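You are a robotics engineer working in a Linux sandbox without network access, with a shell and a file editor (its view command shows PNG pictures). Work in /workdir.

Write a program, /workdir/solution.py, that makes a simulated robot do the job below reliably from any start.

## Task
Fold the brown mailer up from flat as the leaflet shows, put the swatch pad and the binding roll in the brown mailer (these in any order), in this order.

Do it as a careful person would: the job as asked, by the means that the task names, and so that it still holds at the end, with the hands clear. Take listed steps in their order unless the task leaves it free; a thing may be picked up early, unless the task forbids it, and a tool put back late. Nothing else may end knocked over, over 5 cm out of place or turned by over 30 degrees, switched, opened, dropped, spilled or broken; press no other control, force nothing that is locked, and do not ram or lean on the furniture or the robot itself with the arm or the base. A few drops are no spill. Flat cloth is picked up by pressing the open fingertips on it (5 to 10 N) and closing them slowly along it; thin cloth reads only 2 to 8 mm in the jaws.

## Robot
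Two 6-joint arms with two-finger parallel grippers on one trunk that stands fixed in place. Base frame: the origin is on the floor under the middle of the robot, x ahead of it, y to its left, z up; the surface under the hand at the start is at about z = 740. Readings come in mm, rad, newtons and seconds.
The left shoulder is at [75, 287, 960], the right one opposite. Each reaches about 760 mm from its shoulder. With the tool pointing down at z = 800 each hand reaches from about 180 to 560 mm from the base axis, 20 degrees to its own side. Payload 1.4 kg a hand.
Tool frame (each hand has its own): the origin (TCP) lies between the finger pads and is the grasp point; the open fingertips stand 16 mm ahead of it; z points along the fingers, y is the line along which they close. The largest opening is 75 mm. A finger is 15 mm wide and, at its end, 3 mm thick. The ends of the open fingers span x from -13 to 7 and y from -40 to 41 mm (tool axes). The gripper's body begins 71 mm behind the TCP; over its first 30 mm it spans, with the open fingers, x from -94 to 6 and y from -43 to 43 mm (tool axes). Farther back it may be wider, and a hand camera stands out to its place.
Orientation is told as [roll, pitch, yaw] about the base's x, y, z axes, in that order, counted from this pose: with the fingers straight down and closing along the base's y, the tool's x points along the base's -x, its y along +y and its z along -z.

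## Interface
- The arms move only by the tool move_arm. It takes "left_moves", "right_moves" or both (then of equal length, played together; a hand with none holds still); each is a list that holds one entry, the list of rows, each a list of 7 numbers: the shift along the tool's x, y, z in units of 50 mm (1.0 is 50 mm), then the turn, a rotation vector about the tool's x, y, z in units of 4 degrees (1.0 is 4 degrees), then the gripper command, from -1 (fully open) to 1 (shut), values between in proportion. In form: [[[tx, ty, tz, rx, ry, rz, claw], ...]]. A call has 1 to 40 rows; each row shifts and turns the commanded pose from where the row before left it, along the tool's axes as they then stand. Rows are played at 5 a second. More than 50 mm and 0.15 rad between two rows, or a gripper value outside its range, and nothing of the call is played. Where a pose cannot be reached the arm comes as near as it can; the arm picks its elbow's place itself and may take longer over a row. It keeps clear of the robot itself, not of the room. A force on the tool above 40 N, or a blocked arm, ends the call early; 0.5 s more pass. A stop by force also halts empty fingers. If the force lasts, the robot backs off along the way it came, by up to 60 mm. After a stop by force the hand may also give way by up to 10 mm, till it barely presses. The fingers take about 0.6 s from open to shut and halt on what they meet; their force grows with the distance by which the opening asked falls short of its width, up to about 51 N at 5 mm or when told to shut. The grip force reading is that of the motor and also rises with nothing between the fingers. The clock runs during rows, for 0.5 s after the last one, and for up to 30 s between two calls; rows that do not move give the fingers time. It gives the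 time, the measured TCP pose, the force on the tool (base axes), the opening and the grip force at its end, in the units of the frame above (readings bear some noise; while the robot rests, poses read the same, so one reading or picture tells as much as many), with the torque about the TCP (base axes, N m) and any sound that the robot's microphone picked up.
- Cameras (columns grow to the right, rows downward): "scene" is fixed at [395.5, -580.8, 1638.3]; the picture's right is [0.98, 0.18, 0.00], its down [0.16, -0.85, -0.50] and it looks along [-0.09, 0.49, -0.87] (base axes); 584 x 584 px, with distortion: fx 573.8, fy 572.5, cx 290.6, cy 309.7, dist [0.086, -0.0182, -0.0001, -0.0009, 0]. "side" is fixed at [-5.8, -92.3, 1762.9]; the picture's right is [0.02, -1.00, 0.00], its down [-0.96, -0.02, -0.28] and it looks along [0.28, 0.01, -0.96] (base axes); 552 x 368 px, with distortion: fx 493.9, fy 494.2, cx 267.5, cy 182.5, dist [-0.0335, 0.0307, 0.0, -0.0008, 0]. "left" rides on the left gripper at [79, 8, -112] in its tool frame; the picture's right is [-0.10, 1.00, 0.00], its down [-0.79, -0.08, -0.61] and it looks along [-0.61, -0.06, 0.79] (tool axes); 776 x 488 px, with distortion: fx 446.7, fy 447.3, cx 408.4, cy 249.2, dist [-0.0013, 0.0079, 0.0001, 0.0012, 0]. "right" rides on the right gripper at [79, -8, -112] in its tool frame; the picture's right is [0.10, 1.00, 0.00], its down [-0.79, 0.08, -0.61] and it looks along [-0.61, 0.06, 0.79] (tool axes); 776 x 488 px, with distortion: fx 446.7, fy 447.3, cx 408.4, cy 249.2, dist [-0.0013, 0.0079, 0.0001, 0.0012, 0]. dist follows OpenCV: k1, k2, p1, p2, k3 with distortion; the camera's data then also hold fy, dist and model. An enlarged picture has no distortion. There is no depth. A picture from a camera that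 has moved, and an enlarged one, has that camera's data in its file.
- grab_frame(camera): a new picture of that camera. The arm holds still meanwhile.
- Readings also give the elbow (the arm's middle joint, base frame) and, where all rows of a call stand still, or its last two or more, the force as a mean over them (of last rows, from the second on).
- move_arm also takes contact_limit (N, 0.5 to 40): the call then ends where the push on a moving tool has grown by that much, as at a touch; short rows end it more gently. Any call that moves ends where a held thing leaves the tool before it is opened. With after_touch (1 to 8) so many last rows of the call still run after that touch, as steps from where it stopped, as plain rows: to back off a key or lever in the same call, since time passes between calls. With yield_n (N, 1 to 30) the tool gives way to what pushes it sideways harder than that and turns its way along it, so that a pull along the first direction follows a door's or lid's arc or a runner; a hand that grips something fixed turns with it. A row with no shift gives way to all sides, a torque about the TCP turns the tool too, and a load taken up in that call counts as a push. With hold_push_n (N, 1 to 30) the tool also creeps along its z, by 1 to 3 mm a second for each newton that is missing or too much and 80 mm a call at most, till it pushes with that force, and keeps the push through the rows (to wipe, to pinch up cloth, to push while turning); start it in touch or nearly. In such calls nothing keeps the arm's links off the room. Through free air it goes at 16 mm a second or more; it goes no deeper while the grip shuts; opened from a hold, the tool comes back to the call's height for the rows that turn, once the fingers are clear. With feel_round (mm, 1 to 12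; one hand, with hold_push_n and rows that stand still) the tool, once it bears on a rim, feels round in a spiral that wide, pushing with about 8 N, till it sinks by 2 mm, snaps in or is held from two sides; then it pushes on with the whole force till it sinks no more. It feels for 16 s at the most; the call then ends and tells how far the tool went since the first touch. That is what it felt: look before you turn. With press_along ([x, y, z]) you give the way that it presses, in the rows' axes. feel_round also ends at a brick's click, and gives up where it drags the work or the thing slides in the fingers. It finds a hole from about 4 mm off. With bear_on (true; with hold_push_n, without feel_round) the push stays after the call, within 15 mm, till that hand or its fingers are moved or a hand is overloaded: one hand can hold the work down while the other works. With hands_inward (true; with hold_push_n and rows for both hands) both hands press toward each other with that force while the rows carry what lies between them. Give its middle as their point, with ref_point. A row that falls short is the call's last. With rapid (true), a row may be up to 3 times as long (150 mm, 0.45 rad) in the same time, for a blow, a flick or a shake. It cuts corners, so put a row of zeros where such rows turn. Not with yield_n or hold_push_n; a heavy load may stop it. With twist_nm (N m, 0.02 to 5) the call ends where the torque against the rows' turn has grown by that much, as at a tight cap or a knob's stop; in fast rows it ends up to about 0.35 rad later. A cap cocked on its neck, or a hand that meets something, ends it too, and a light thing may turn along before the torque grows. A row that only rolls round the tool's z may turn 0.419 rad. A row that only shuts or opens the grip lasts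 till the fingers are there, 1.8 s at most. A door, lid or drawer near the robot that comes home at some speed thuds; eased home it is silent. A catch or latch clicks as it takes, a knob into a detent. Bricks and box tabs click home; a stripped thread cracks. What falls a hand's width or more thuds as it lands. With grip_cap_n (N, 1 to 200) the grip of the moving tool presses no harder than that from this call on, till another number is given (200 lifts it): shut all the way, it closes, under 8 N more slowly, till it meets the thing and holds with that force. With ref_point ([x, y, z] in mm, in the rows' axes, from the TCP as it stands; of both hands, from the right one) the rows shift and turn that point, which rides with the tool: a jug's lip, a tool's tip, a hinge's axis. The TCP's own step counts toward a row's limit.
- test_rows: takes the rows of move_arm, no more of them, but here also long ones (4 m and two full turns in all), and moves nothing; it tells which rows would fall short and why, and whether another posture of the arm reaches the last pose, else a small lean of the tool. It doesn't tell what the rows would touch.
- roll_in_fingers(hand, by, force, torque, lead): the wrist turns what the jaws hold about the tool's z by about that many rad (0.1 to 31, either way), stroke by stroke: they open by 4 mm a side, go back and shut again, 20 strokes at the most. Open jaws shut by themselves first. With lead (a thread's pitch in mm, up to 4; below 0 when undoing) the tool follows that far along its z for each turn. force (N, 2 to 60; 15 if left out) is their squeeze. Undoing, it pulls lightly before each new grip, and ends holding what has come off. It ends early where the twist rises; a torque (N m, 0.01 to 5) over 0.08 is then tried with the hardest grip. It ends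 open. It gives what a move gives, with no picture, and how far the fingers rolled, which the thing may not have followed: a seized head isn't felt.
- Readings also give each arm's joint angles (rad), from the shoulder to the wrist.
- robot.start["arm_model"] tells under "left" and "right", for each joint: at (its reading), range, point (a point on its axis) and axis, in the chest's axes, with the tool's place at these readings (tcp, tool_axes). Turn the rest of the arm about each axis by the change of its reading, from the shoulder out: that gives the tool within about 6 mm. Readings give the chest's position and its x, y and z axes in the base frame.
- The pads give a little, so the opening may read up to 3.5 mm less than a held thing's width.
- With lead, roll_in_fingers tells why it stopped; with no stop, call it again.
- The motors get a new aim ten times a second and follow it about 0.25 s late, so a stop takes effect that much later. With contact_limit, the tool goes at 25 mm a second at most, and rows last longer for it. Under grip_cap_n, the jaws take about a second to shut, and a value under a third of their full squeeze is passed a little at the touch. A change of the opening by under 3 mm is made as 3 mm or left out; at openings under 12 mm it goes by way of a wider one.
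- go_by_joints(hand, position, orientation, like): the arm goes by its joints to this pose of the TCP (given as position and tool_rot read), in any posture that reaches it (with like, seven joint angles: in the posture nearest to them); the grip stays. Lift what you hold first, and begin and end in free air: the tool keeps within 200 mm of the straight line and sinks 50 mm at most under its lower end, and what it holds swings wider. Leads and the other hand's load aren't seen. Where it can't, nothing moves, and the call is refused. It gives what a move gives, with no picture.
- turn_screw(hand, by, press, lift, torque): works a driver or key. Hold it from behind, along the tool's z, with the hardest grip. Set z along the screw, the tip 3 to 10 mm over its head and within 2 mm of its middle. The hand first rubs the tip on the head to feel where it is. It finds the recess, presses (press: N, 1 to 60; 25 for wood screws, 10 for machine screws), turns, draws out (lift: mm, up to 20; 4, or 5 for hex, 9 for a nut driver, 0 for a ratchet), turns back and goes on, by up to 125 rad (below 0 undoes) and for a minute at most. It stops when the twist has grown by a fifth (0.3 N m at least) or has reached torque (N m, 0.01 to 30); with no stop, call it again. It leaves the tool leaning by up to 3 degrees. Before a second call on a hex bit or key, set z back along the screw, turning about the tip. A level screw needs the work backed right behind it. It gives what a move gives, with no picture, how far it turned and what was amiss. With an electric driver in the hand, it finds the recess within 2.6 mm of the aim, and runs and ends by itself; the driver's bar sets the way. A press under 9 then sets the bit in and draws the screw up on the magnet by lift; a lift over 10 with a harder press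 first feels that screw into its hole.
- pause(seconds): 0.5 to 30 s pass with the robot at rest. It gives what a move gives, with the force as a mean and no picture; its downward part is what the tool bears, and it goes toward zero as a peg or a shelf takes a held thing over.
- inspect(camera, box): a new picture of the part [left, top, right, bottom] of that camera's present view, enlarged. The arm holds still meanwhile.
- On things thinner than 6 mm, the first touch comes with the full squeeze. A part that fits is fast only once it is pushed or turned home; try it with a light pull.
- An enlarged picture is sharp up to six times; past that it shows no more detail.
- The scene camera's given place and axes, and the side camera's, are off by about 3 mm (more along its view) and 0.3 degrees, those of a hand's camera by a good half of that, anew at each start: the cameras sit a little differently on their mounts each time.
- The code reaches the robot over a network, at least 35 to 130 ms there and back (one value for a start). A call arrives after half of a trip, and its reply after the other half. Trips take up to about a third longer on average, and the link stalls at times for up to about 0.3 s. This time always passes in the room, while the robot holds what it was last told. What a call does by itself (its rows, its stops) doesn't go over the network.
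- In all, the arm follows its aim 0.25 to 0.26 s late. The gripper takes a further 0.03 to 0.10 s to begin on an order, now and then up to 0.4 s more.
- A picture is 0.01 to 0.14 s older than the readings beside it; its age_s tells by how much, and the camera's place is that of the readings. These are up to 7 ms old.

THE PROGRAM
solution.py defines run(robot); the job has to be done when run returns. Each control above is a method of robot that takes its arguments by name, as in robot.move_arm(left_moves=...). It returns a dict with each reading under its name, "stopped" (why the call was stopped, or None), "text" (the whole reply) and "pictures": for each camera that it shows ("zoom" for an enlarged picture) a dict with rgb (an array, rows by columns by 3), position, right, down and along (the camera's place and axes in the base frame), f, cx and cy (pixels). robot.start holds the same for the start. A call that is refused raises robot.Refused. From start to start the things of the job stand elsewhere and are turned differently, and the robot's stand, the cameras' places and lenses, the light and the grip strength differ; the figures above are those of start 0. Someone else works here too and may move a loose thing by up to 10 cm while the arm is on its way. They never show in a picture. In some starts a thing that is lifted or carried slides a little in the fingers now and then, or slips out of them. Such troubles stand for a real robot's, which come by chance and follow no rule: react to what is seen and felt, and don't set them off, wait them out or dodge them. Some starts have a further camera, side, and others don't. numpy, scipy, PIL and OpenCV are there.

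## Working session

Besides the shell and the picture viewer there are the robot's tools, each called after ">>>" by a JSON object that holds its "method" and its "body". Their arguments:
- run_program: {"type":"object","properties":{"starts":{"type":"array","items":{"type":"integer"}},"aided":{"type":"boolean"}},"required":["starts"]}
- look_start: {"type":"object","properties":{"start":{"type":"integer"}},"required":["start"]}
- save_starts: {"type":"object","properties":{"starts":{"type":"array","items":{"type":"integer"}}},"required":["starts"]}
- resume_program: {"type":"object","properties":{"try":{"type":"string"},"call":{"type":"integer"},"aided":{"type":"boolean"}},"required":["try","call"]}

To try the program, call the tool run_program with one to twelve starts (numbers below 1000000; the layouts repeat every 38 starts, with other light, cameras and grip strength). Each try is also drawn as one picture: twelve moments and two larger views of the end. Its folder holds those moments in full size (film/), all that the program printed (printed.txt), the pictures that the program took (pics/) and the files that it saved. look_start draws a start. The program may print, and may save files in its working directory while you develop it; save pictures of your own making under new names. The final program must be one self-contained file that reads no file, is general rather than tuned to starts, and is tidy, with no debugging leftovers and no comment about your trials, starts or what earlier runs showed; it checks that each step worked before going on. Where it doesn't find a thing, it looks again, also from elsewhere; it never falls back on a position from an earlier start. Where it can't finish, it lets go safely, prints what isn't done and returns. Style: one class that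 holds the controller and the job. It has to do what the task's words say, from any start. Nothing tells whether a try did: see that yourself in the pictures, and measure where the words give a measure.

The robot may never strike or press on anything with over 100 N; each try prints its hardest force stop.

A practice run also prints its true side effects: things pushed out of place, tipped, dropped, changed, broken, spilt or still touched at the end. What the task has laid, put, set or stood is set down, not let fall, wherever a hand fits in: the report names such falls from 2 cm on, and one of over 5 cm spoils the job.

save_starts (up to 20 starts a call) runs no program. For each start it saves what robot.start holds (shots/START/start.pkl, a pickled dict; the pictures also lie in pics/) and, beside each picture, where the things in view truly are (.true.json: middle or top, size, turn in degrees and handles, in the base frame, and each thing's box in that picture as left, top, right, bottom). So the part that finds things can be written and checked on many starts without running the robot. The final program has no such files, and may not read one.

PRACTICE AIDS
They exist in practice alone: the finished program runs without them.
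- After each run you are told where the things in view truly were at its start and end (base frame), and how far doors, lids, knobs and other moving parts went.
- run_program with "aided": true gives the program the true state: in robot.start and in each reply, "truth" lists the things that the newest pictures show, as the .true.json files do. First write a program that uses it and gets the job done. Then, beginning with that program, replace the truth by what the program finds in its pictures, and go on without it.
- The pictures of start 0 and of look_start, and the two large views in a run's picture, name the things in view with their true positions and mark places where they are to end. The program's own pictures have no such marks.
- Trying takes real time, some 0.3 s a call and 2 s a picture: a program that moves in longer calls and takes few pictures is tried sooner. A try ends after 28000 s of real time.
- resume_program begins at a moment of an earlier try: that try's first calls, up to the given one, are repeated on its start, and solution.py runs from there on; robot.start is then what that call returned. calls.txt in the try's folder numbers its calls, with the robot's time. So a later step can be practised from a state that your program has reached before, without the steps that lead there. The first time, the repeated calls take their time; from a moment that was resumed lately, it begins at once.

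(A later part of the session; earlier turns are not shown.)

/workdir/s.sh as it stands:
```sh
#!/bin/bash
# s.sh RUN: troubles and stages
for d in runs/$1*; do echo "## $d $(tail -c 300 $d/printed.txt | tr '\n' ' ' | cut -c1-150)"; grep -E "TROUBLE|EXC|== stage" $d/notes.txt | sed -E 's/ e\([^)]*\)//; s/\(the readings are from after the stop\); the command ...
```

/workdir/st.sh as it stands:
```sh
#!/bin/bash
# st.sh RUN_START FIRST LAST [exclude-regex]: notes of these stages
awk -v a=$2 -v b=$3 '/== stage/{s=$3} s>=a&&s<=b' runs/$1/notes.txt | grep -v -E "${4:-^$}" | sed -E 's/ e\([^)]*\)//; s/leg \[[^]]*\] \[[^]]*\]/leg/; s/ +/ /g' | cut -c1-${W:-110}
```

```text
truly, at the end (base frame, mm): brown mailer middle [432.0, 150.0, 741.0], turned -74.0 degrees; swatch pad middle [439.0, 117.0, 755.0], turned -165.0 degrees; brown mailer inside top [436.0, 151.0, 743.0], turned -74.0 degrees; binding roll middle [421.0, 192.0, 759.0], turned -27.0 degrees; brown mailer right lid wing middle [525.0, 58.0, 864.0], turned to 0.1 degrees (shut 90.0, open 0.0); brown mailer right wall top middle [459.0, 53.0, 799.0], turned to 93.8 degrees (shut 90.0, open 0.0); brown mailer right front ear middle [425.0, 44.0, 770.0], turned to 89.6 degrees (shut 90.0, open 0.0); brown mailer right outer wall middle [460.0, 50.0, 771.0], turned to 89.5 degrees (shut 90.0, open 0.0); brown mailer right inner wall middle [458.0, 57.0, 771.0], turned to 85.5 degrees (shut 90.0, open 0.0); brown mailer right back ear middle [493.0, 63.0, 769.0], turned to 89.6 degrees (shut 90.0, open 0.0); brown mailer lid middle [494.0, 168.0, 862.0], turned to 0.1 degrees (shut 90.0, open 0.0); brown mailer tuck flap middle [495.0, 168.0, 950.0], turned to -0.0 degrees (shut 90.0, open 0.0); brown mailer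 front wall middle [370.0, 132.0, 770.0], turned to 89.3 degrees (shut 90.0, open 0.0); brown mailer back wall middle [494.0, 167.0, 771.0], turned to 89.6 degrees (shut 90.0, open 0.0); brown mailer left lid wing middle [463.0, 276.0, 864.0], turned to 2.2 degrees (shut 90.0, open 0.0); brown mailer left wall top middle [405.0, 246.0, 799.0], turned to 90.7 degrees (shut 90.0, open 0.0)
truly, parts that move: brown mailer back wall turns from 90 (shut) to 0 (open) degrees: -0 at the start, -0.1 to 150.4 on the way, 89.6 at the end; brown mailer front wall turns from 90 (shut) to 0 (open) degrees: 0 at the start, -0.8 to 146.5 on the way, 89.3 at the end; brown mailer left outer wall turns from 90 (shut) to 0 (open) degrees: 0 at the start, 0 to 90.7 on the way, 89.5 at the end; brown mailer left back ear turns from 90 (shut) to 0 (open) degrees: 0 at the start, -43.1 to 154.9 on the way, 89.6 at the end; brown mailer right outer wall turns from 90 (shut) to 0 (open) degrees: 0 at the start, 0 to 90.7 on the way, 89.5 at the end; brown mailer right back ear turns from 90 (shut) to 0 (open) degrees: 0 at the start, -43.1 to 150.2 on the way, 89.6 at the end; brown mailer left wall top turns from 90 (shut) to 0 (open) degrees: 0 at the start, 0 to 98.9 on the way, 90.7 at the end; brown mailer lid turns from 90 (shut) to 0 (open) degrees: 0 at the start, -10.2 to 6.9 on the way, 0.1 at the end

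start 72: the program ran to its end; ended at 1249 s after 731 calls; force stops 0; side effects: none; picture: runs/143_start72/film.png
truly, at the start (base frame, mm): brown mailer middle [424.0, 209.0, 741.0], turned -54.0 degrees; swatch pad middle [333.0, -49.0, 752.0], turned -80.0 degrees; brown mailer inside top [428.0, 211.0, 743.0], turned -54.0 degrees; binding roll middle [424.0, -36.0, 756.0], turned 5.0 degrees; brown mailer left front ear middle [275.0, 260.0, 741.0], turned to -0.0 degrees (shut 90.0, open 0.0); brown mailer left outer wall middle [347.0, 317.0, 741.0], turned to 0.0 degrees (shut 90.0, open 0.0); brown mailer left wall top middle [328.0, 343.0, 741.0], turned to 0.0 degrees (shut 90.0, open 0.0); brown mailer left inner wall middle [310.0, 369.0, 741.0], turned to 0.0 degrees (shut 90.0, open 0.0); brown mailer front wall middle [349.0, 155.0, 741.0], turned to 0.0 degrees (shut 90.0, open 0.0); tray middle [439.0, -335.0, 767.0], turned -90.0 degrees; brown mailer left back ear middle [424.0, 367.0, 741.0], turned to 0.0 degrees (shut 90.0, open 0.0); brown mailer back wall middle [500.0, 264.0, 741.0], turned to -0.0 degrees (shut 90.0, open 0.0); brown mailer right front ear middle [425.0, 51.0, 741.0], turned to -0.0 degrees (shut 90.0, open 0.0); brown mailer left lid wing middle [509.0, 410.0, 741.0], turned to 0.0 degrees (shut 90.0, open 0.0); brown mailer right outer wall middle [502.0, 102.0, 741.0], turned to 0.0 degrees (shut 90.0, open 0.0); brown mailer lid middle [574.0, 317.0, 741.0], turned to 0.0 degrees (shut 90.0, open 0.0)
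truly, at the end (base frame, mm): brown mailer middle [439.0, 135.0, 741.0], turned -76.0 degrees; swatch pad middle [445.0, 103.0, 755.0], turned -165.0 degrees; brown mailer inside top [443.0, 136.0, 743.0], turned -76.0 degrees; binding roll middle [428.0, 176.0, 759.0], turned -148.0 degrees; brown mailer right lid wing middle [530.0, 40.0, 864.0], turned to 0.1 degrees (shut 90.0, open 0.0); brown mailer right wall top middle [464.0, 37.0, 799.0], turned to 92.7 degrees (shut 90.0, open 0.0); brown mailer right outer wall middle [464.0, 34.0, 771.0], turned to 89.5 degrees (shut 90.0, open 0.0); brown mailer right front ear middle [429.0, 29.0, 770.0], turned to 89.6 degrees (shut 90.0, open 0.0); brown mailer right inner wall middle [463.0, 41.0, 771.0], turned to 86.6 degrees (shut 90.0, open 0.0); brown mailer right back ear middle [498.0, 46.0, 769.0], turned to 89.6 degrees (shut 90.0, open 0.0); brown mailer lid middle [502.0, 150.0, 862.0], turned to 0.0 degrees (shut 90.0, open 0.0); brown mailer tuck flap middle [503.0, 150.0, 950.0], turned to -0.0 degrees (shut 90.0, open 0.0); brown mailer front wall middle [377.0, 119.0, 770.0], turned to 89.4 degrees (shut 90.0, open 0.0); brown mailer back wall middle [502.0, 150.0, 771.0], turned to 89.6 degrees (shut 90.0, open 0.0); brown mailer left lid wing middle [473.0, 260.0, 864.0], turned to 5.2 degrees (shut 90.0, open 0.0); brown mailer left wall top middle [415.0, 232.0, 799.0], turned to 92.3 degrees (shut 90.0, open 0.0)
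truly, parts that move: brown mailer left front ear turns from 90 (shut) to 0 (open) degrees: -0 at the start, -17.9 to 154 on the way, 89.6 at the end; brown mailer left outer wall turns from 90 (shut) to 0 (open) degrees: 0 at the start, 0 to 91.1 on the way, 89.5 at the end; brown mailer left wall top turns from 90 (shut) to 0 (open) degrees: 0 at the start, 0 to 99 on the way, 92.3 at the end; brown mailer left inner wall turns from 90 (shut) to 0 (open) degrees: 0 at the start, -0.1 to 107.3 on the way, 87 at the end; brown mailer front wall turns from 90 (shut) to 0 (open) degrees: 0 at the start, 0 to 142.6 on the way, 89.4 at the end; brown mailer left back ear turns from 90 (shut) to 0 (open) degrees: 0 at the start, -44.5 to 155.7 on the way, 89.6 at the end; brown mailer back wall turns from 90 (shut) to 0 (open) degrees: -0 at the start, -0.1 to 150.7 on the way, 89.6 at the end; brown mailer right front ear turns from 90 (shut) to 0 (open) degrees: -0 at the start, -17.9 to 148.3 on the way, 89.6 at the end

start 73: the program ran to its end; ended at 1549 s after 949 calls; force stops 2, the hardest at 44 N; side effects: none; picture: runs/143_start73/film.png
truly, at the start (base frame, mm): brown mailer middle [397.0, 164.0, 741.0], turned -110.0 degrees; swatch pad middle [499.0, -118.0, 752.0], turned -173.0 degrees; brown mailer inside top [401.0, 162.0, 743.0], turned -110.0 degrees; binding roll middle [378.0, -111.0, 756.0], turned 120.0 degrees; brown mailer front wall middle [310.0, 195.0, 741.0], turned to 0.0 degrees (shut 90.0, open 0.0); brown mailer left front ear middle [355.0, 316.0, 741.0], turned to 0.0 degrees (shut 90.0, open 0.0); tray middle [389.0, -335.0, 767.0], turned -90.0 degrees; brown mailer left outer wall middle [443.0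, 288.0, 741.0], turned to 0.0 degrees (shut 90.0, open 0.0); brown mailer left wall top middle [454.0, 318.0, 741.0], turned to 0.0 degrees (shut 90.0, open 0.0); brown mailer left inner wall middle [465.0, 348.0, 741.0], turned to 0.0 degrees (shut 90.0, open 0.0); brown mailer back wall middle [485.0, 131.0, 741.0], turned to 0.0 degrees (shut 90.0, open 0.0); brown mailer left back ear middle [527.0, 253.0, 741.0], turned to 0.0 degrees (shut 90.0, open 0.0); brown mailer right front ear middle [267.0, 75.0, 741.0], turned to -0.0 degrees (shut 90.0, open 0.0); brown mailer right outer wall middle [352.0, 39.0, 741.0], turned to 0.0 degrees (shut 90.0, open 0.0); brown mailer right wall top middle [340.0, 9.0, 741.0], turned to 0.0 degrees (shut 90.0, open 0.0); green tag middle [555.0, -520.0, 780.0], turned -90.0 degrees
truly, at the end (base frame, mm): brown mailer middle [422.0, 138.0, 741.0], turned -79.0 degrees; swatch pad middle [427.0, 107.0, 755.0], turned -168.0 degrees; brown mailer inside top [426.0, 139.0, 743.0], turned -79.0 degrees; binding roll middle [413.0, 182.0, 759.0], turned -49.0 degrees; brown mailer right lid wing middle [507.0, 40.0, 864.0], turned to 0.1 degrees (shut 90.0, open 0.0); brown mailer right wall top middle [442.0, 40.0, 799.0], turned to 90.5 degrees (shut 90.0, open 0.0); brown mailer right outer wall middle [442.0, 37.0, 771.0], turned to 89.5 degrees (shut 90.0, open 0.0); brown mailer right front ear middle [406.0, 33.0, 770.0], turned to 89.6 degrees (shut 90.0, open 0.0); brown mailer right inner wall middle [441.0, 44.0, 771.0], turned to 88.8 degrees (shut 90.0, open 0.0); brown mailer right back ear middle [476.0, 47.0, 769.0], turned to 89.6 degrees (shut 90.0, open 0.0); brown mailer lid middle [485.0, 151.0, 862.0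], turned to 0.2 degrees (shut 90.0, open 0.0); brown mailer tuck flap middle [486.0, 151.0, 950.0], turned to -0.0 degrees (shut 90.0, open 0.0); brown mailer front wall middle [359.0, 126.0, 770.0], turned to 89.3 degrees (shut 90.0, open 0.0); brown mailer back wall middle [485.0, 151.0, 771.0], turned to 89.6 degrees (shut 90.0, open 0.0); brown mailer left lid wing middle [462.0, 262.0, 864.0], turned to 4.1 degrees (shut 90.0, open 0.0); brown mailer left wall top middle [402.0, 237.0, 799.0], turned to 92.9 degrees (shut 90.0, open 0.0)
truly, parts that move: brown mailer front wall turns from 90 (shut) to 0 (open) degrees: 0 at the start, -0.4 to 147.8 on the way, 89.3 at the end; brown mailer left front ear turns from 90 (shut) to 0 (open) degrees: 0 at the start, -32 to 157.4 on the way, 89.6 at the end; brown mailer left outer wall turns from 90 (shut) to 0 (open) degrees: 0 at the start, 0 to 91 on the way, 89.5 at the end; brown mailer left wall top turns from 90 (shut) to 0 (open) degrees: 0 at the start, -0.2 to 99.2 on the way, 92.9 at the end; brown mailer left inner wall turns from 90 (shut) to 0 (open) degrees: 0 at the start, -1 to 108.4 on the way, 86.4 at the end; brown mailer back wall turns from 90 (shut) to 0 (open) degrees: 0 at the start, -0.1 to 150.9 on the way, 89.6 at the end; brown mailer left back ear turns from 90 (shut) to 0 (open) degrees: 0 at the start, -45.1 to 155 on the way, 89.6 at the end; brown mailer right front ear turns from 90 (shut) to 0 (open) degrees: -0 at the start, -32 to 150.8 on the way, 89.6 at the end

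start 74: the program ran to its end; ended at 1295 s after 754 calls; force stops 1, the hardest at 40 N; side effects: none; picture: runs/143_start74/film.png
truly, at the start (base frame, mm): brown mailer middle [214.0, 140.0, 741.0], turned -79.0 degrees; swatch pad middle [375.0, -80.0, 752.0], turned -64.0 degrees; brown mailer inside top [218.0, 141.0, 743.0], turned -79.0 degrees; binding roll middle [256.0, -136.0, 756.0], turned -138.0 degrees; brown mailer lid middle [395.0, 177.0, 741.0], turned to -0.0 degrees (shut 90.0, open 0.0); brown mailer back wall middle [306.0, 159.0, 741.0], turned to -0.0 degrees (shut 90.0, open 0.0); brown mailer right inner wall middle [253.0, -53.0, 741.0], turned to 0.0 degrees (shut 90.0, open 0.0); brown mailer right wall top middle [247.0, -21.0, 741.0], turned to 0.0 degrees (shut 90.0, open 0.0); brown mailer left lid wing middle [374.0, 288.0, 741.0], turned to 0.0 degrees (shut 90.0, open 0.0); brown mailer tuck flap middle [481.0, 194.0, 741.0], turned to -0.0 degrees (shut 90.0, open 0.0); brown mailer left back ear middle [279.0, 284.0, 741.0], turned to 0.0 degrees (shut 90.0, open 0.0); brown mailer right back ear middle [330.0, 32.0, 741.0], turned to 0.0 degrees (shut 90.0, open 0.0); brown mailer right outer wall middle [241.0, 10.0, 741.0], turned to 0.0 degrees (shut 90.0, open 0.0); brown mailer right lid wing middle [419.0, 66.0, 741.0], turned to 0.0 degrees (shut 90.0, open 0.0); brown mailer left outer wall middle [188.0, 270.0, 741.0], turned to 0.0 degrees (shut 90.0, open 0.0); brown mailer right front ear middle [150.0, -4.0, 741.0], turned to -0.0 degrees (shut 90.0, open 0.0)
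truly, at the end (base frame, mm): brown mailer middle [400.0, 111.0, 741.0], turned -85.0 degrees; swatch pad middle [405.0, 77.0, 755.0], turned -175.0 degrees; brown mailer inside top [404.0, 111.0, 743.0], turned -85.0 degrees; binding roll middle [387.0, 154.0, 759.0], turned -146.0 degrees; brown mailer right lid wing middle [477.0, 4.0, 864.0], turned to -0.8 degrees (shut 90.0, open 0.0); brown mailer right wall top middle [409.0, 11.0, 799.0], turned to 92.7 degrees (shut 90.0, open 0.0); brown mailer right outer wall middle [410.0, 7.0, 771.0], turned to 89.5 degrees (shut 90.0, open 0.0); brown mailer right inner wall middle [409.0, 15.0, 771.0], turned to 86.6 degrees (shut 90.0, open 0.0); brown mailer right back ear middle [445.0, 14.0, 770.0], turned to 89.6 degrees (shut 90.0, open 0.0); brown mailer tuck flap middle [468.0, 117.0, 950.0], turned to -0.0 degrees (shut 90.0, open 0.0); brown mailer lid middle [466.0, 117.0, 862.0], turned to -0.8 degrees (shut 90.0, open 0.0); brown mailer front wall middle [336.0, 105.0, 770.0], turned to 89.4 degrees (shut 90.0, open 0.0); brown mailer left lid wing middle [455.0, 229.0, 864.0], turned to 3.5 degrees (shut 90.0, open 0.0); brown mailer back wall middle [464.0, 116.0, 771.0], turned to 89.4 degrees (shut 90.0, open 0.0); brown mailer left wall top middle [391.0, 210.0, 800.0], turned to 89.4 degrees (shut 90.0, open 0.0); brown mailer left front ear middle [356.0, 207.0, 770.0], turned to 89.6 degrees (shut 90.0, open 0.0)
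truly, parts that move: brown mailer lid turns from 90 (shut) to 0 (open) degrees: -0 at the start, -11.4 to 6.5 on the way, -0.8 at the end; brown mailer back wall turns from 90 (shut) to 0 (open) degrees: -0 at the start, -0.1 to 150.1 on the way, 89.4 at the end; brown mailer right inner wall turns from 90 (shut) to 0 (open) degrees: 0 at the start, -0.1 to 113 on the way, 86.6 at the end; brown mailer right wall top turns from 90 (shut) to 0 (open) degrees: 0 at the start, 0 to 99.8 on the way, 92.7 at the end; brown mailer left lid wing turns from 90 (shut) to 0 (open) degrees: 0 at the start, -0.1 to 8.6 on the way, 3.5 at the end; brown mailer tuck flap turns from 90 (shut) to 0 (open) degrees: -0 at the start, -0 to -0 on the way, -0 at the end; brown mailer left back ear turns from 90 (shut) to 0 (open) degrees: 0 at the start, -42 to 154.1 on the way, 89.6 at the end; brown mailer right back ear turns from 90 (shut) to 0 (open) degrees: 0 at the start, -42 to 149.9 on the way, 89.6 at the end

start 75: the program ran to its end; ended at 1283 s after 747 calls; force stops 0; side effects: none; picture: runs/143_start75/film.png
truly, at the start (base frame, mm): brown mailer middle [415.0, 170.0, 741.0], turned -71.0 degrees; swatch pad middle [465.0, -104.0, 752.0], turned 13.0 degrees; brown mailer inside top [419.0, 171.0, 743.0], turned -71.0 degrees; binding roll middle [300.0, -123.0, 756.0], turned -154.0 degrees; brown mailer front wall middle [328.0, 139.0, 741.0], turned to 0.0 degrees (shut 90.0, open 0.0); brown mailer left front ear middle [286.0, 261.0, 741.0], turned to -0.0 degrees (shut 90.0, open 0.0); brown mailer left outer wall middle [372.0, 295.0, 741.0], turned to 0.0 degrees (shut 90.0, open 0.0); brown mailer left wall top middle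 [361.0, 325.0, 741.0], turned to 0.0 degrees (shut 90.0, open 0.0); brown mailer back wall middle [503.0, 200.0, 741.0], turned to -0.0 degrees (shut 90.0, open 0.0); tray middle [339.0, -335.0, 767.0], turned -90.0 degrees; brown mailer left inner wall middle [350.0, 356.0, 741.0], turned to 0.0 degrees (shut 90.0, open 0.0); brown mailer right front ear middle [371.0, 18.0, 741.0], turned to -0.0 degrees (shut 90.0, open 0.0); brown mailer left back ear middle [460.0, 321.0, 741.0], turned to 0.0 degrees (shut 90.0, open 0.0); brown mailer right outer wall middle [459.0, 45.0, 741.0], turned to 0.0 degrees (shut 90.0, open 0.0); brown mailer right wall top middle [469.0, 14.0, 741.0], turned to 0.0 degrees (shut 90.0, open 0.0); brown mailer right back ear middle [544.0, 79.0, 741.0], turned to 0.0 degrees (shut 90.0, open 0.0)
truly, at the end (base frame, mm): brown mailer middle [442.0, 115.0, 741.0], turned -79.0 degrees; swatch pad middle [447.0, 83.0, 755.0], turned 9.0 degrees; brown mailer inside top [446.0, 116.0, 743.0], turned -79.0 degrees; binding roll middle [435.0, 158.0, 759.0], turned -171.0 degrees; brown mailer right lid wing middle [527.0, 15.0, 864.0], turned to 0.0 degrees (shut 90.0, open 0.0); brown mailer right wall top middle [461.0, 16.0, 799.0], turned to 92.7 degrees (shut 90.0, open 0.0); brown mailer right outer wall middle [461.0, 13.0, 771.0], turned to 89.5 degrees (shut 90.0, open 0.0); brown mailer right front ear middle [425.0, 10.0, 770.0], turned to 89.6 degrees (shut 90.0, open 0.0); brown mailer right inner wall middle [460.0, 20.0, 771.0], turned to 86.5 degrees (shut 90.0, open 0.0); brown mailer right back ear middle [496.0, 23.0, 769.0], turned to 89.6 degrees (shut 90.0, open 0.0); brown mailer lid middle [506.0, 127.0, 862.0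], turned to -0.2 degrees (shut 90.0, open 0.0); brown mailer tuck flap middle [507.0, 127.0, 950.0], turned to -0.0 degrees (shut 90.0, open 0.0); brown mailer front wall middle [379.0, 103.0, 770.0], turned to 89.3 degrees (shut 90.0, open 0.0); brown mailer back wall middle [505.0, 127.0, 771.0], turned to 89.6 degrees (shut 90.0, open 0.0); brown mailer left lid wing middle [485.0, 238.0, 864.0], turned to 1.0 degrees (shut 90.0, open 0.0); leaflet middle [640.0, -237.0, 873.0], turned -90.0 degrees
truly, parts that move: brown mailer front wall turns from 90 (shut) to 0 (open) degrees: 0 at the start, 0 to 148.1 on the way, 89.3 at the end; brown mailer left front ear turns from 90 (shut) to 0 (open) degrees: -0 at the start, -33.5 to 156.1 on the way, 89.6 at the end; brown mailer left outer wall turns from 90 (shut) to 0 (open) degrees: 0 at the start, -0.1 to 90.7 on the way, 89.5 at the end; brown mailer left wall top turns from 90 (shut) to 0 (open) degrees: 0 at the start, 0 to 99.4 on the way, 94.1 at the end; brown mailer back wall turns from 90 (shut) to 0 (open) degrees: -0 at the start, -0.2 to 150.8 on the way, 89.6 at the end; brown mailer left inner wall turns from 90 (shut) to 0 (open) degrees: 0 at the start, -0.1 to 99.4 on the way, 85.2 at the end; brown mailer right front ear turns from 90 (shut) to 0 (open) degrees: -0 at the start, -33.5 to 151 on the way, 89.6 at the end; brown mailer left back ear turns from 90 (shut) to 0 (open) degrees: 0 at the start, -44.7 to 159.3 on the way, 89.6 at the end
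```

```bash
cd /workdir; ./s.sh 143 | cut -c1-125; grep -h LEANT runs/143*/notes.txt | cut -c1-80 | head -5;  for d in runs/143*; do awk -v d=${d:14} '/== stage/{s=$3} /LEANT/{print d,"s"s,$4,$5,$6,$(NF-1)}' $d/notes.txt; done | uniq -c | head -30
```

```text
## runs/143_start55 
  s2 [170]  (stopped in row 8 (left hand):  at 40 N ): l(-92,64,5) g55/0  M[-4 -3  0] 
  s2 [207]  (stopped in row 4 (left hand):  at 40 N ): l(-102,65,4) g70/0  M[-5 -3  1] 
  s2 [241]  (stopped in row 3 (left hand):  at 40 N ): l(-99,65,5) g67/0  M[-4 -3  0] 
  s2 [274]  (stopped in row 5 (left hand):  at 41 N ): l(-88,66,8) g66/0  M[-8 -3  0] 
  s2 [307]  (stopped in row 8 (left hand):  at 40 N ): l(-94,65,5) g56/8  M[-4 -3  0] 
  s2 [339]  (stopped in row 8 (left hand):  at 40 N ): l(-91,64,5) g56/0  M[-4 -2  0] 
   ... x3
  s2 [448]  (stopped in row 4 (left hand):  at 46 N ): l(-96,63,7) g70/0  M[-4 -3  1] 
  s2 [534]  (stopped in row 6 (left hand):  at 42 N ): l(-100,66,5) g63/0  M[-5 -2  1] 
  s2 [585]  (stopped in row 7 (left hand):  at 42 N ): l(-101,64,5) g58/0  M[-6 -3  0] 
  s2 [617]  (stopped in row 8 (left hand):  at 40 N ): l(-93,66,5) g55/2  M[-3 -1  0] 
  s2 [652]  (stopped in row 8 (left hand):  at 40 N ): l(-94,64,4) g55/2  M[-3 -2  0] 
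  s2 EXC Trouble  (stopped in row 8 (left hand):  at 40 N ) ['persist:1919']
  last stage 2 at 148.2
## runs/143_start56 
  s2 [226] the rim of the front wall slips off the finger: l(-97,70,113) g74/0  M[-5  1  0] 
  s3 [320] the rim of the back wall slips off the finger: l(68,115,91) g74/0   
  s3 [381] the rim of the back wall slips off the finger: l(65,114,90) g75/0   
  s3 [408]  (right hand out of reach, approached as far as the arm can): r(-26,52,3) g0/34   
  s3 [430]  (right hand out of reach, approached as far as the arm can): r(-24,54,6) g0/33   
   ... x10
  s3 EXC Trouble  (right hand out of reach, approached as far as the arm can) ['persist:1919']
  last stage 3 at 269.7
## runs/143_start57 
  s0 [62]  (left hand out of reach, approached as far as the arm can): l(-41,211,154) g75/0   
  s2 [214] the rim of the front wall slips off the finger: l(-70,64,92) g75/0   
  s19 [1120] right outer not folded
  s19 [1178] the finger does not get under the side: r(-12,209,32) g74/0   
  s22 [1356] the binding roll is not between the fingers: r(-225,286,11) g0/8   
  last stage 25 at 1459.4
## runs/143_start61 
  last stage 25 at 1209.6
## runs/143_start70 
  s2 [114]  (stopped in row 4 (left hand):  at 44 N ): l(-91,63,6) g66/0  M[-3 -3  0] 
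  s2 [177]  (stopped in row 3 (left hand):  at 43 N ): l(-100,62,6) g70/0  M[-6 -6  0] 
  s3 [320] the rim of the back wall slips off the finger: l(71,109,89) g74/0   
  s3 [409] the rim of the back wall slips off the finger: l(70,112,91) g75/0   
  s19 [1294] right outer not folded
  last stage 25 at 1559.9
## runs/143_start71 
  s2 [145]  (stopped in row 3 (left hand):  at 51 N ): l(-91,66,8) g64/0  M[-4 -3  0] 
  s2 [195] the rim of the front wall slips off the finger: l(-72,63,92) g75/0  M[ 2 -3  0] 
  s19 [1099] right outer not folded
  last stage 25 at 1383.6
## runs/143_start72 
  last stage 25 at 1249.2
## runs/143_start73 
  s2 [160]  (stopped in row 7 (left hand):  at 40 N ): l(-92,65,6) g64/0   
  s2 [196]  (stopped in row 4 (left hand):  at 44 N ): l(-85,66,10) g70/0  M[-4  0  0] 
  s2 [240] the rim of the front wall slips off the finger: l(-69,65,91) g75/0   
  s14 [914] left outer not folded
  s19 [1223] right outer not folded
  s19 [1294] right outer not folded
  last stage 25 at 1549.0
## runs/143_start74 
  s6 [424]  (right hand out of reach, approached as far as the arm can): r(-29,72,66) g75/0 front=98  
  s12 [793]  (stopped in row 9 (left hand): the arm was blocked (forearm on something outside); the commanded pose is now the
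  s12 [833]  (stopped in row 4 (left hand): the arm was blocked (forearm on something outside); the commanded pose is now the
  last stage 25 at 1295.0
## runs/143_start75 
  last stage 25 at 1282.9
   LEANT [792] the left forearm leant on something, up to 46 N
   LEANT [793] the left forearm leant on something, up to 13 N
   LEANT [794] the left forearm leant on something, up to 12 N
   LEANT [796] the left forearm leant on something, up to 17 N
   LEANT [800] the left forearm leant on something, up to 4 N
      1 74 s12 left forearm leant 46
      1 74 s12 left forearm leant 13
      1 74 s12 left forearm leant 12
      1 74 s12 left forearm leant 17
      1 74 s12 left forearm leant 4
      2 74 s12 left forearm leant 36
      1 74 s12 left forearm leant 46
      1 74 s12 left forearm leant 8
      1 74 s12 left forearm leant 7
      1 74 s12 left forearm leant 22
```

```bash
cd /workdir; W=110 ./st.sh 143_start55 2 2 | sed -n 3,24p; echo; W=110 ./st.sh 143_start56 3 3 | head -44
```

```text
[153] look29 n66 a0.95 : l(-89,61,87) F(2,-1,0) g71/0 M[-2 -4 0] 
[157] down 2 [-52.7 66.9 7.6]: l(-88,67,9) F(-1,-2,23) g71/0 M[-2 -4 0] 
[162] down 2 [-55.9 66. 7.9]: l(-91,66,9) F(-1,-1,21) g70/0 M[-1 -3 0] 
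[165] probe2.5 [-58.5 66.7 7.3]: l(-86,67,8) F(0,-2,22) g54/0 M[-2 -3 0] 
[167] probe1.2 [-58.6 66.2 8. ]: l(-86,66,8) F(-2,-1,22) g55/0 M[-3 -3 0] 
[170] TROUBLE a move ended early (stopped in row 8 (left hand): the force on the tool passed its limit at 40 N
[176] true: l(-72,221,147) F(2,0,1) g55/0 M[-4 -3 0] 
[179] look30 n237 a0.97 : l(-67,224,149) F(-1,0,0) g55/0 
[180] look31 n242 a0.96 front:-1/0: l(-69,220,149) F(1,0,0) g55/0 
[184] look32 n67 a0.96 : l(-90,62,85) F(-2,1,0) g71/0 M[-2 -3 0] 
[188] down 2 [-52.1 67. 7.9]: l(-87,67,9) F(0,-2,22) g71/0 M[-2 -3 0] 
[194] down 2 [-55.7 66.7 8.1]: l(-91,67,9) F(-1,-1,23) g71/0 M[-1 -3 0] 
[196] probe2.5 [-57.6 67.1 8. ]: l(-85,67,8) F(0,-2,21) g55/0 M[-2 -3 0] 
[198] probe1.2 [-59.1 66.7 8.1]: l(-86,67,8) F(1,-2,22) g54/0 M[-3 -3 0] 
[200] probe-0.1 [-60.8 66.4 7.8]: l(-87,67,7) F(-1,-2,22) g53/0 M[-4 -3 0] 
[203] probe-1.4 [-60.9 66.1 8. ]: l(-89,66,7) F(-2,-2,23) g56/8 M[-5 -3 1] 
[205] probe-2.7 [-61.7 66.2 8. ]: l(-90,66,6) F(-2,-3,22) g56/9 M[-6 -3 1] 
[207] TROUBLE a move ended early (stopped in row 4 (left hand): the force on the tool passed its limit at 40 N
[213] true: l(-71,223,147) F(0,0,0) g54/0 M[-6 -2 1] 
[215] look33 n157 a0.97 : r(-66,217,150) F(-1,0,0) g0/47 
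[216] look34 n242 a0.97 front:-1/0: l(-72,220,149) F(3,1,1) g54/0 
[220] look35 n67 a0.96 : l(-90,62,86) F(1,1,1) g71/0 M[-2 -4 0] 

== stage 3 at 269.7
[283] hold: r(-21,50,7) F(1,-2,7) g0/34 
[284] hold: r(-23,48,6) F(3,-1,12) g0/33 
[285] hold: r(-23,49,4) F(-2,1,20) g0/34 
[286] look35 n196 a0.97 back:0/-0: l(-72,220,151) F(-1,-1,0) g74/0 
[290] look36 n80 a0.92 : l(87,113,87) F(-3,2,1) g68/0 
[294] down 3 [ 55.3 116.2 7.4]: l(89,116,9) F(2,-2,24) g68/0 
[296] probe2.5 [ 55.7 117.2 7.4]: l(82,117,8) F(1,-2,21) g52/0 
[298] probe1.2 [ 56.6 116.7 7.4]: l(82,117,8) F(-2,-1,20) g52/4 
[300] probe-0.1 [ 53.5 116.5 7.5]: l(86,117,7) F(0,-1,20) g66/14 
[303] probe-1.4 [ 54.2 116.5 7.5]: l(87,117,7) F(3,-1,20) g65/12 
[305] probe-2.7 [ 57.5 116. 7.4]: l(88,116,6) F(2,-2,21) g62/7 
[306] roll-3 [ 59.2 116. 6.8]: l(90,116,6) F(9,-1,28) g61/13 
[307] roll2 [ 58.8 115.6 6.7]: l(89,116,8) F(8,-2,25) g60/12 back=4 
[309] roll6 [ 59.1 115.4 7.2]: l(89,115,11) F(8,-2,27) g60/11 Lbe=2 back=9 
[310] roll11 [ 58.9 115.6 7.2]: l(88,116,13) F(7,-2,27) g60/15 Lbe=4 back=14 
[311] roll11 [ 66.1 115.6 7.9]: l(86,116,12) F(3,-1,22) g41/0 Lbe=1 back=0 
[320] TROUBLE the rim of the back wall slips off the finger: l(68,115,91) F(0,1,-2) g74/0 
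[332] look37 n227 a0.97 : l(-66,222,150) F(1,1,0) g74/0 
[344] hold: r(-23,51,7) F(1,1,8) g0/33 
[345] hold: r(-23,50,6) F(1,-1,14) g0/33 
[346] hold: r(-24,50,5) F(0,1,18) g0/33 
[347] look38 n201 a0.96 back:-0/0: l(-71,220,151) F(2,1,-1) g74/0 
[351] look39 n80 a0.89 : l(86,114,86) F(-2,2,0) g68/0 
[355] down 2 [ 55.3 116.2 7.4]: l(89,116,9) F(1,-1,23) g68/0 
[357] probe2.5 [ 55.8 116.2 7.5]: l(82,116,8) F(-1,0,22) g52/0 
[359] probe1.2 [ 56.9 116.6 7.3]: l(82,117,8) F(0,-3,22) g51/2 
[362] probe-0.1 [ 59.6 116.6 7.2]: l(86,117,7) F(0,-3,22) g53/3 
[364] probe-1.4 [ 54.7 115.6 7.5]: l(87,116,7) F(3,-1,22) g64/12 
[366] probe-2.7 [ 59.4 115.9 7.4]: l(89,116,6) F(0,-1,21) g60/9 
[368] roll-3 [ 59.9 115.3 6.8]: l(90,115,6) F(6,-1,28) g60/10 
[369] roll2 [ 59.7 115.1 6.8]: l(89,115,8) F(6,-2,28) g60/9 back=5 
[370] roll6 [ 60.1 115.6 6.7]: l(89,115,10) F(7,-2,27) g59/15 back=10 
[371] roll11 [ 60.7 115.1 7.2]: l(90,115,13) F(6,0,26) g59/13 Lbe=3 back=14 
[372] roll11 [ 66. 115.6 7.6]: l(86,116,12) F(2,-1,24) g42/0 Lbe=1 back=0 
[381] TROUBLE the rim of the back wall slips off the finger: l(65,114,90) F(1,0,0) g75/0 
[393] look40 n161 a0.97 : r(-66,218,149) F(1,-1,0) g0/34 
[405] hold: r(-23,50,7) F(1,-2,8) g0/33 
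[408] TROUBLE a move ended early (right hand out of reach, approached as far as the arm can): r(-26,52,3) F(1,
[415] true: r(-67,226,135) F(-1,1,-1) g0/33 M[-6 -3 0] 
[416] look41 n222 a0.97 : l(-66,223,150) F(0,1,-1) g75/0 
[430] TROUBLE a move ended early (right hand out of reach, approached as far as the arm can): r(-24,54,6) F(-1
[437] true: r(-68,219,147) F(1,-1,-1) g0/34 
[438] look42 n163 a0.97 : r(-69,220,149) F(0,0,0) g0/34 
```

```bash
cd /workdir; W=135 ./st.sh 143_start74 12 12 | head -24; python3 -c "
import cv2,numpy as np,glob
a=[cv2.imread(glob.glob(f'shots/{n}/pics/*scene.png')[0]) for n in(36,18)]
cv2.imwrite('v/a.png',np.hstack(a))"; diff src_134/b_arm.py src_141/b_arm.py
```

```text
== stage 12 at 780.6
[784] look53 n84 a0.94 back:83/82: l(-50,202,136) F(-2,0,-1) g0/44 
 LEANT [792] the left forearm leant on something, up to 46 N
 LEANT [793] the left forearm leant on something, up to 13 N
[793] TROUBLE a move ended early (stopped in row 9 (left hand): the arm was blocked (forearm on something outside); the commanded pose 
 LEANT [794] the left forearm leant on something, up to 12 N
 LEANT [796] the left forearm leant on something, up to 17 N
 LEANT [800] the left forearm leant on something, up to 4 N
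[804] true: r(-70,222,150) F(-3,1,-1) g50/0 Rfe=87 M[-14 -9 -1] 
[807] true: l(-73,220,154) F(2,-1,1) g0/45 M[-14 -9 -1] 
[808] look54 n103 a0.93 : l(-62,222,150) F(2,1,0) g0/44 M[-3 -5 0] 
[819] hold: r(22,35,10) F(-6,5,22) g50/0 
[822] look55 n85 a0.93 back:83/81: l(-54,206,135) F(1,0,1) g0/44 
 LEANT [829] the left forearm leant on something, up to 36 N
[829] true: l(126,154,123) F(-11,-3,5) g0/44 
 LEANT [830] the left forearm leant on something, up to 36 N
 LEANT [832] the left forearm leant on something, up to 46 N
 LEANT [833] the left forearm leant on something, up to 8 N
[833] TROUBLE a move ended early (stopped in row 4 (left hand): the arm was blocked (forearm on something outside); the commanded pose 
 LEANT [834] the left forearm leant on something, up to 7 N
 LEANT [836] the left forearm leant on something, up to 22 N
[844] true: r(-72,222,152) F(0,1,-2) g50/0 lid=-0 back=80 M[-13 -9 0] 
[847] true: l(-74,218,153) F(3,0,1) g0/45 M[-13 -9 0] 
[848] look56 n99 a0.94 : l(-61,226,150) F(-1,1,-1) g0/44 M[-4 -2 0] 
227c227
<     def land(self, hand, step):
---
>     def land(self, hand, step, clear=14, **options):
229c229
<         self.move(hand, drawn_back(step, 0, 18), drawn_back(step, 0, 14))
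---
>         self.move(hand, drawn_back(step, 0, clear + 4), drawn_back(step, 0, clear), **options)
231,232c231,232
<         for height in np.arange(11, -8, -2.5):
<             self.move(hand, drawn_back(step, 0, height))
---
>         for height in np.arange(clear - 3, -8, -2.5):
>             self.move(hand, drawn_back(step, 0, height), **options)
```

View /workdir/v/a.png

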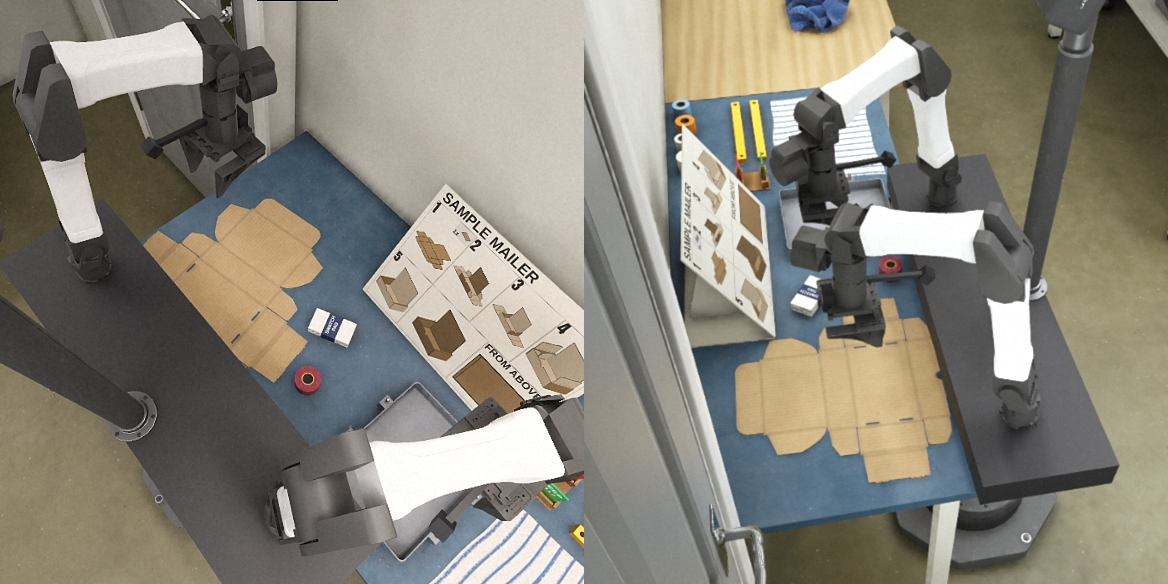

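```bash
cd /workdir; ls; wc -l src/*.py; cat b.sh; cat final.py
```

```text
b.sh
cal.py
caldata.py
cho.py
dev.py
dry.py
e.py
e1.py
e1_.py
e2.py
e3.py
ed.py
f.sh
final.py
fits.pkl
g.sh
geo.py
grid0.pkl
grid1.pkl
h.sh
k.sh
kk.sh
layouts.pkl
lib.py
mk.sh
mont.py
n.sh
o1.txt
o2.txt
off.py
pics
r.sh
runs
s.sh
scan0.pkl
scan1.pkl
sh.py
shots
smoke.py
solution.py
src
src_088
src_093
src_099
src_114
src_119
src_120
src_123
src_124
src_132
src_134
src_141
src_143
st.sh
start0
sweep.pkl
t1.py
t10.py
t100.py
t101.py
t102.py
t103.py
t104.py
t105.py
t106.py
t107.py
t11.py
t110.py
t12.py
t120.py
t13.py
t130.py
t131.py
t132.py
t133.py
t134.py
t14.py
t15.py
t16.py
t17.py
t18.py
t19.py
t2.py
t20.py
t21.py
t22.py
t23.py
t24.py
t25.py
t26.py
t27.py
t3.py
t30.py
t31.py
t32.py
t33.py
t34.py
t35.py
t36.py
t37.py
t38.py
t39.py
t4.py
t40.py
t41.py
t42.py
t43.py
t44.py
t5.py
t50.py
t51.py
t52.py
t6.py
t60.py
t61.py
t62.py
t63.py
t64.py
t65.py
t66.py
t67.py
t68.py
t69.py
t7.py
t70.py
t71.py
t72.py
t73.py
t74.py
t75.py
t76.py
t77.py
t78.py
t79.py
t8.py
t80.py
t81.py
t82.py
t83.py
t84.py
t85.py
t86.py
t87.py
t88.py
t9.py
t90.py
t91.py
t92.py
t93.py
t94.py
t95.py
t96.py
t97.py
t98.py
t99.py
top.py
v
vis.py
   274 src/a2_eye.py
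   134 src/a3_room.py
   227 src/a_head.py
   290 src/b_arm.py
   124 src/c_see.py
   496 src/d_job.py
   402 src/e_pack.py
     3 src/exp.py
     6 src/fine.py
   107 src/harness.py
  2063 total
cat src/a_head.py src/a2_eye.py src/a3_room.py src/b_arm.py src/c_see.py src/d_job.py src/e_pack.py src/harness.py src/fine.py src/exp.py > solution.py
"""Builds the final solution.py from src, without the development notes."""
import ast,re,sys
src=''.join(open('src/'+f).read() for f in('a_head.py','a2_eye.py','a3_room.py','b_arm.py','c_see.py','d_job.py','e_pack.py'))
lines=src.split('\n');drop=set()
for n in ast.walk(ast.parse(src)):
    if isinstance(n,ast.Expr) and isinstance(n.value,ast.Call) and getattr(n.value.func,'attr','') in('note','saw'): drop|=set(range(n.lineno-1,n.end_lineno))
    if isinstance(n,ast.FunctionDef) and n.name in('note','saw','stages'): drop|=set(range(n.lineno-2,n.end_lineno))
out='\n'.join(l for i,l in enumerate(lines) if i not in drop).rstrip()+'\n\n\ndef run(robot):\n    MailerJob(robot).work()\n'
compile(out,'s','exec');open(sys.argv[1] if sys.argv[1:] else 'solution.py','w').write(out)
print(len(out.split('\n')),'lines;',sum(len(l)>100 for l in out.split('\n')),'over 100')
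```

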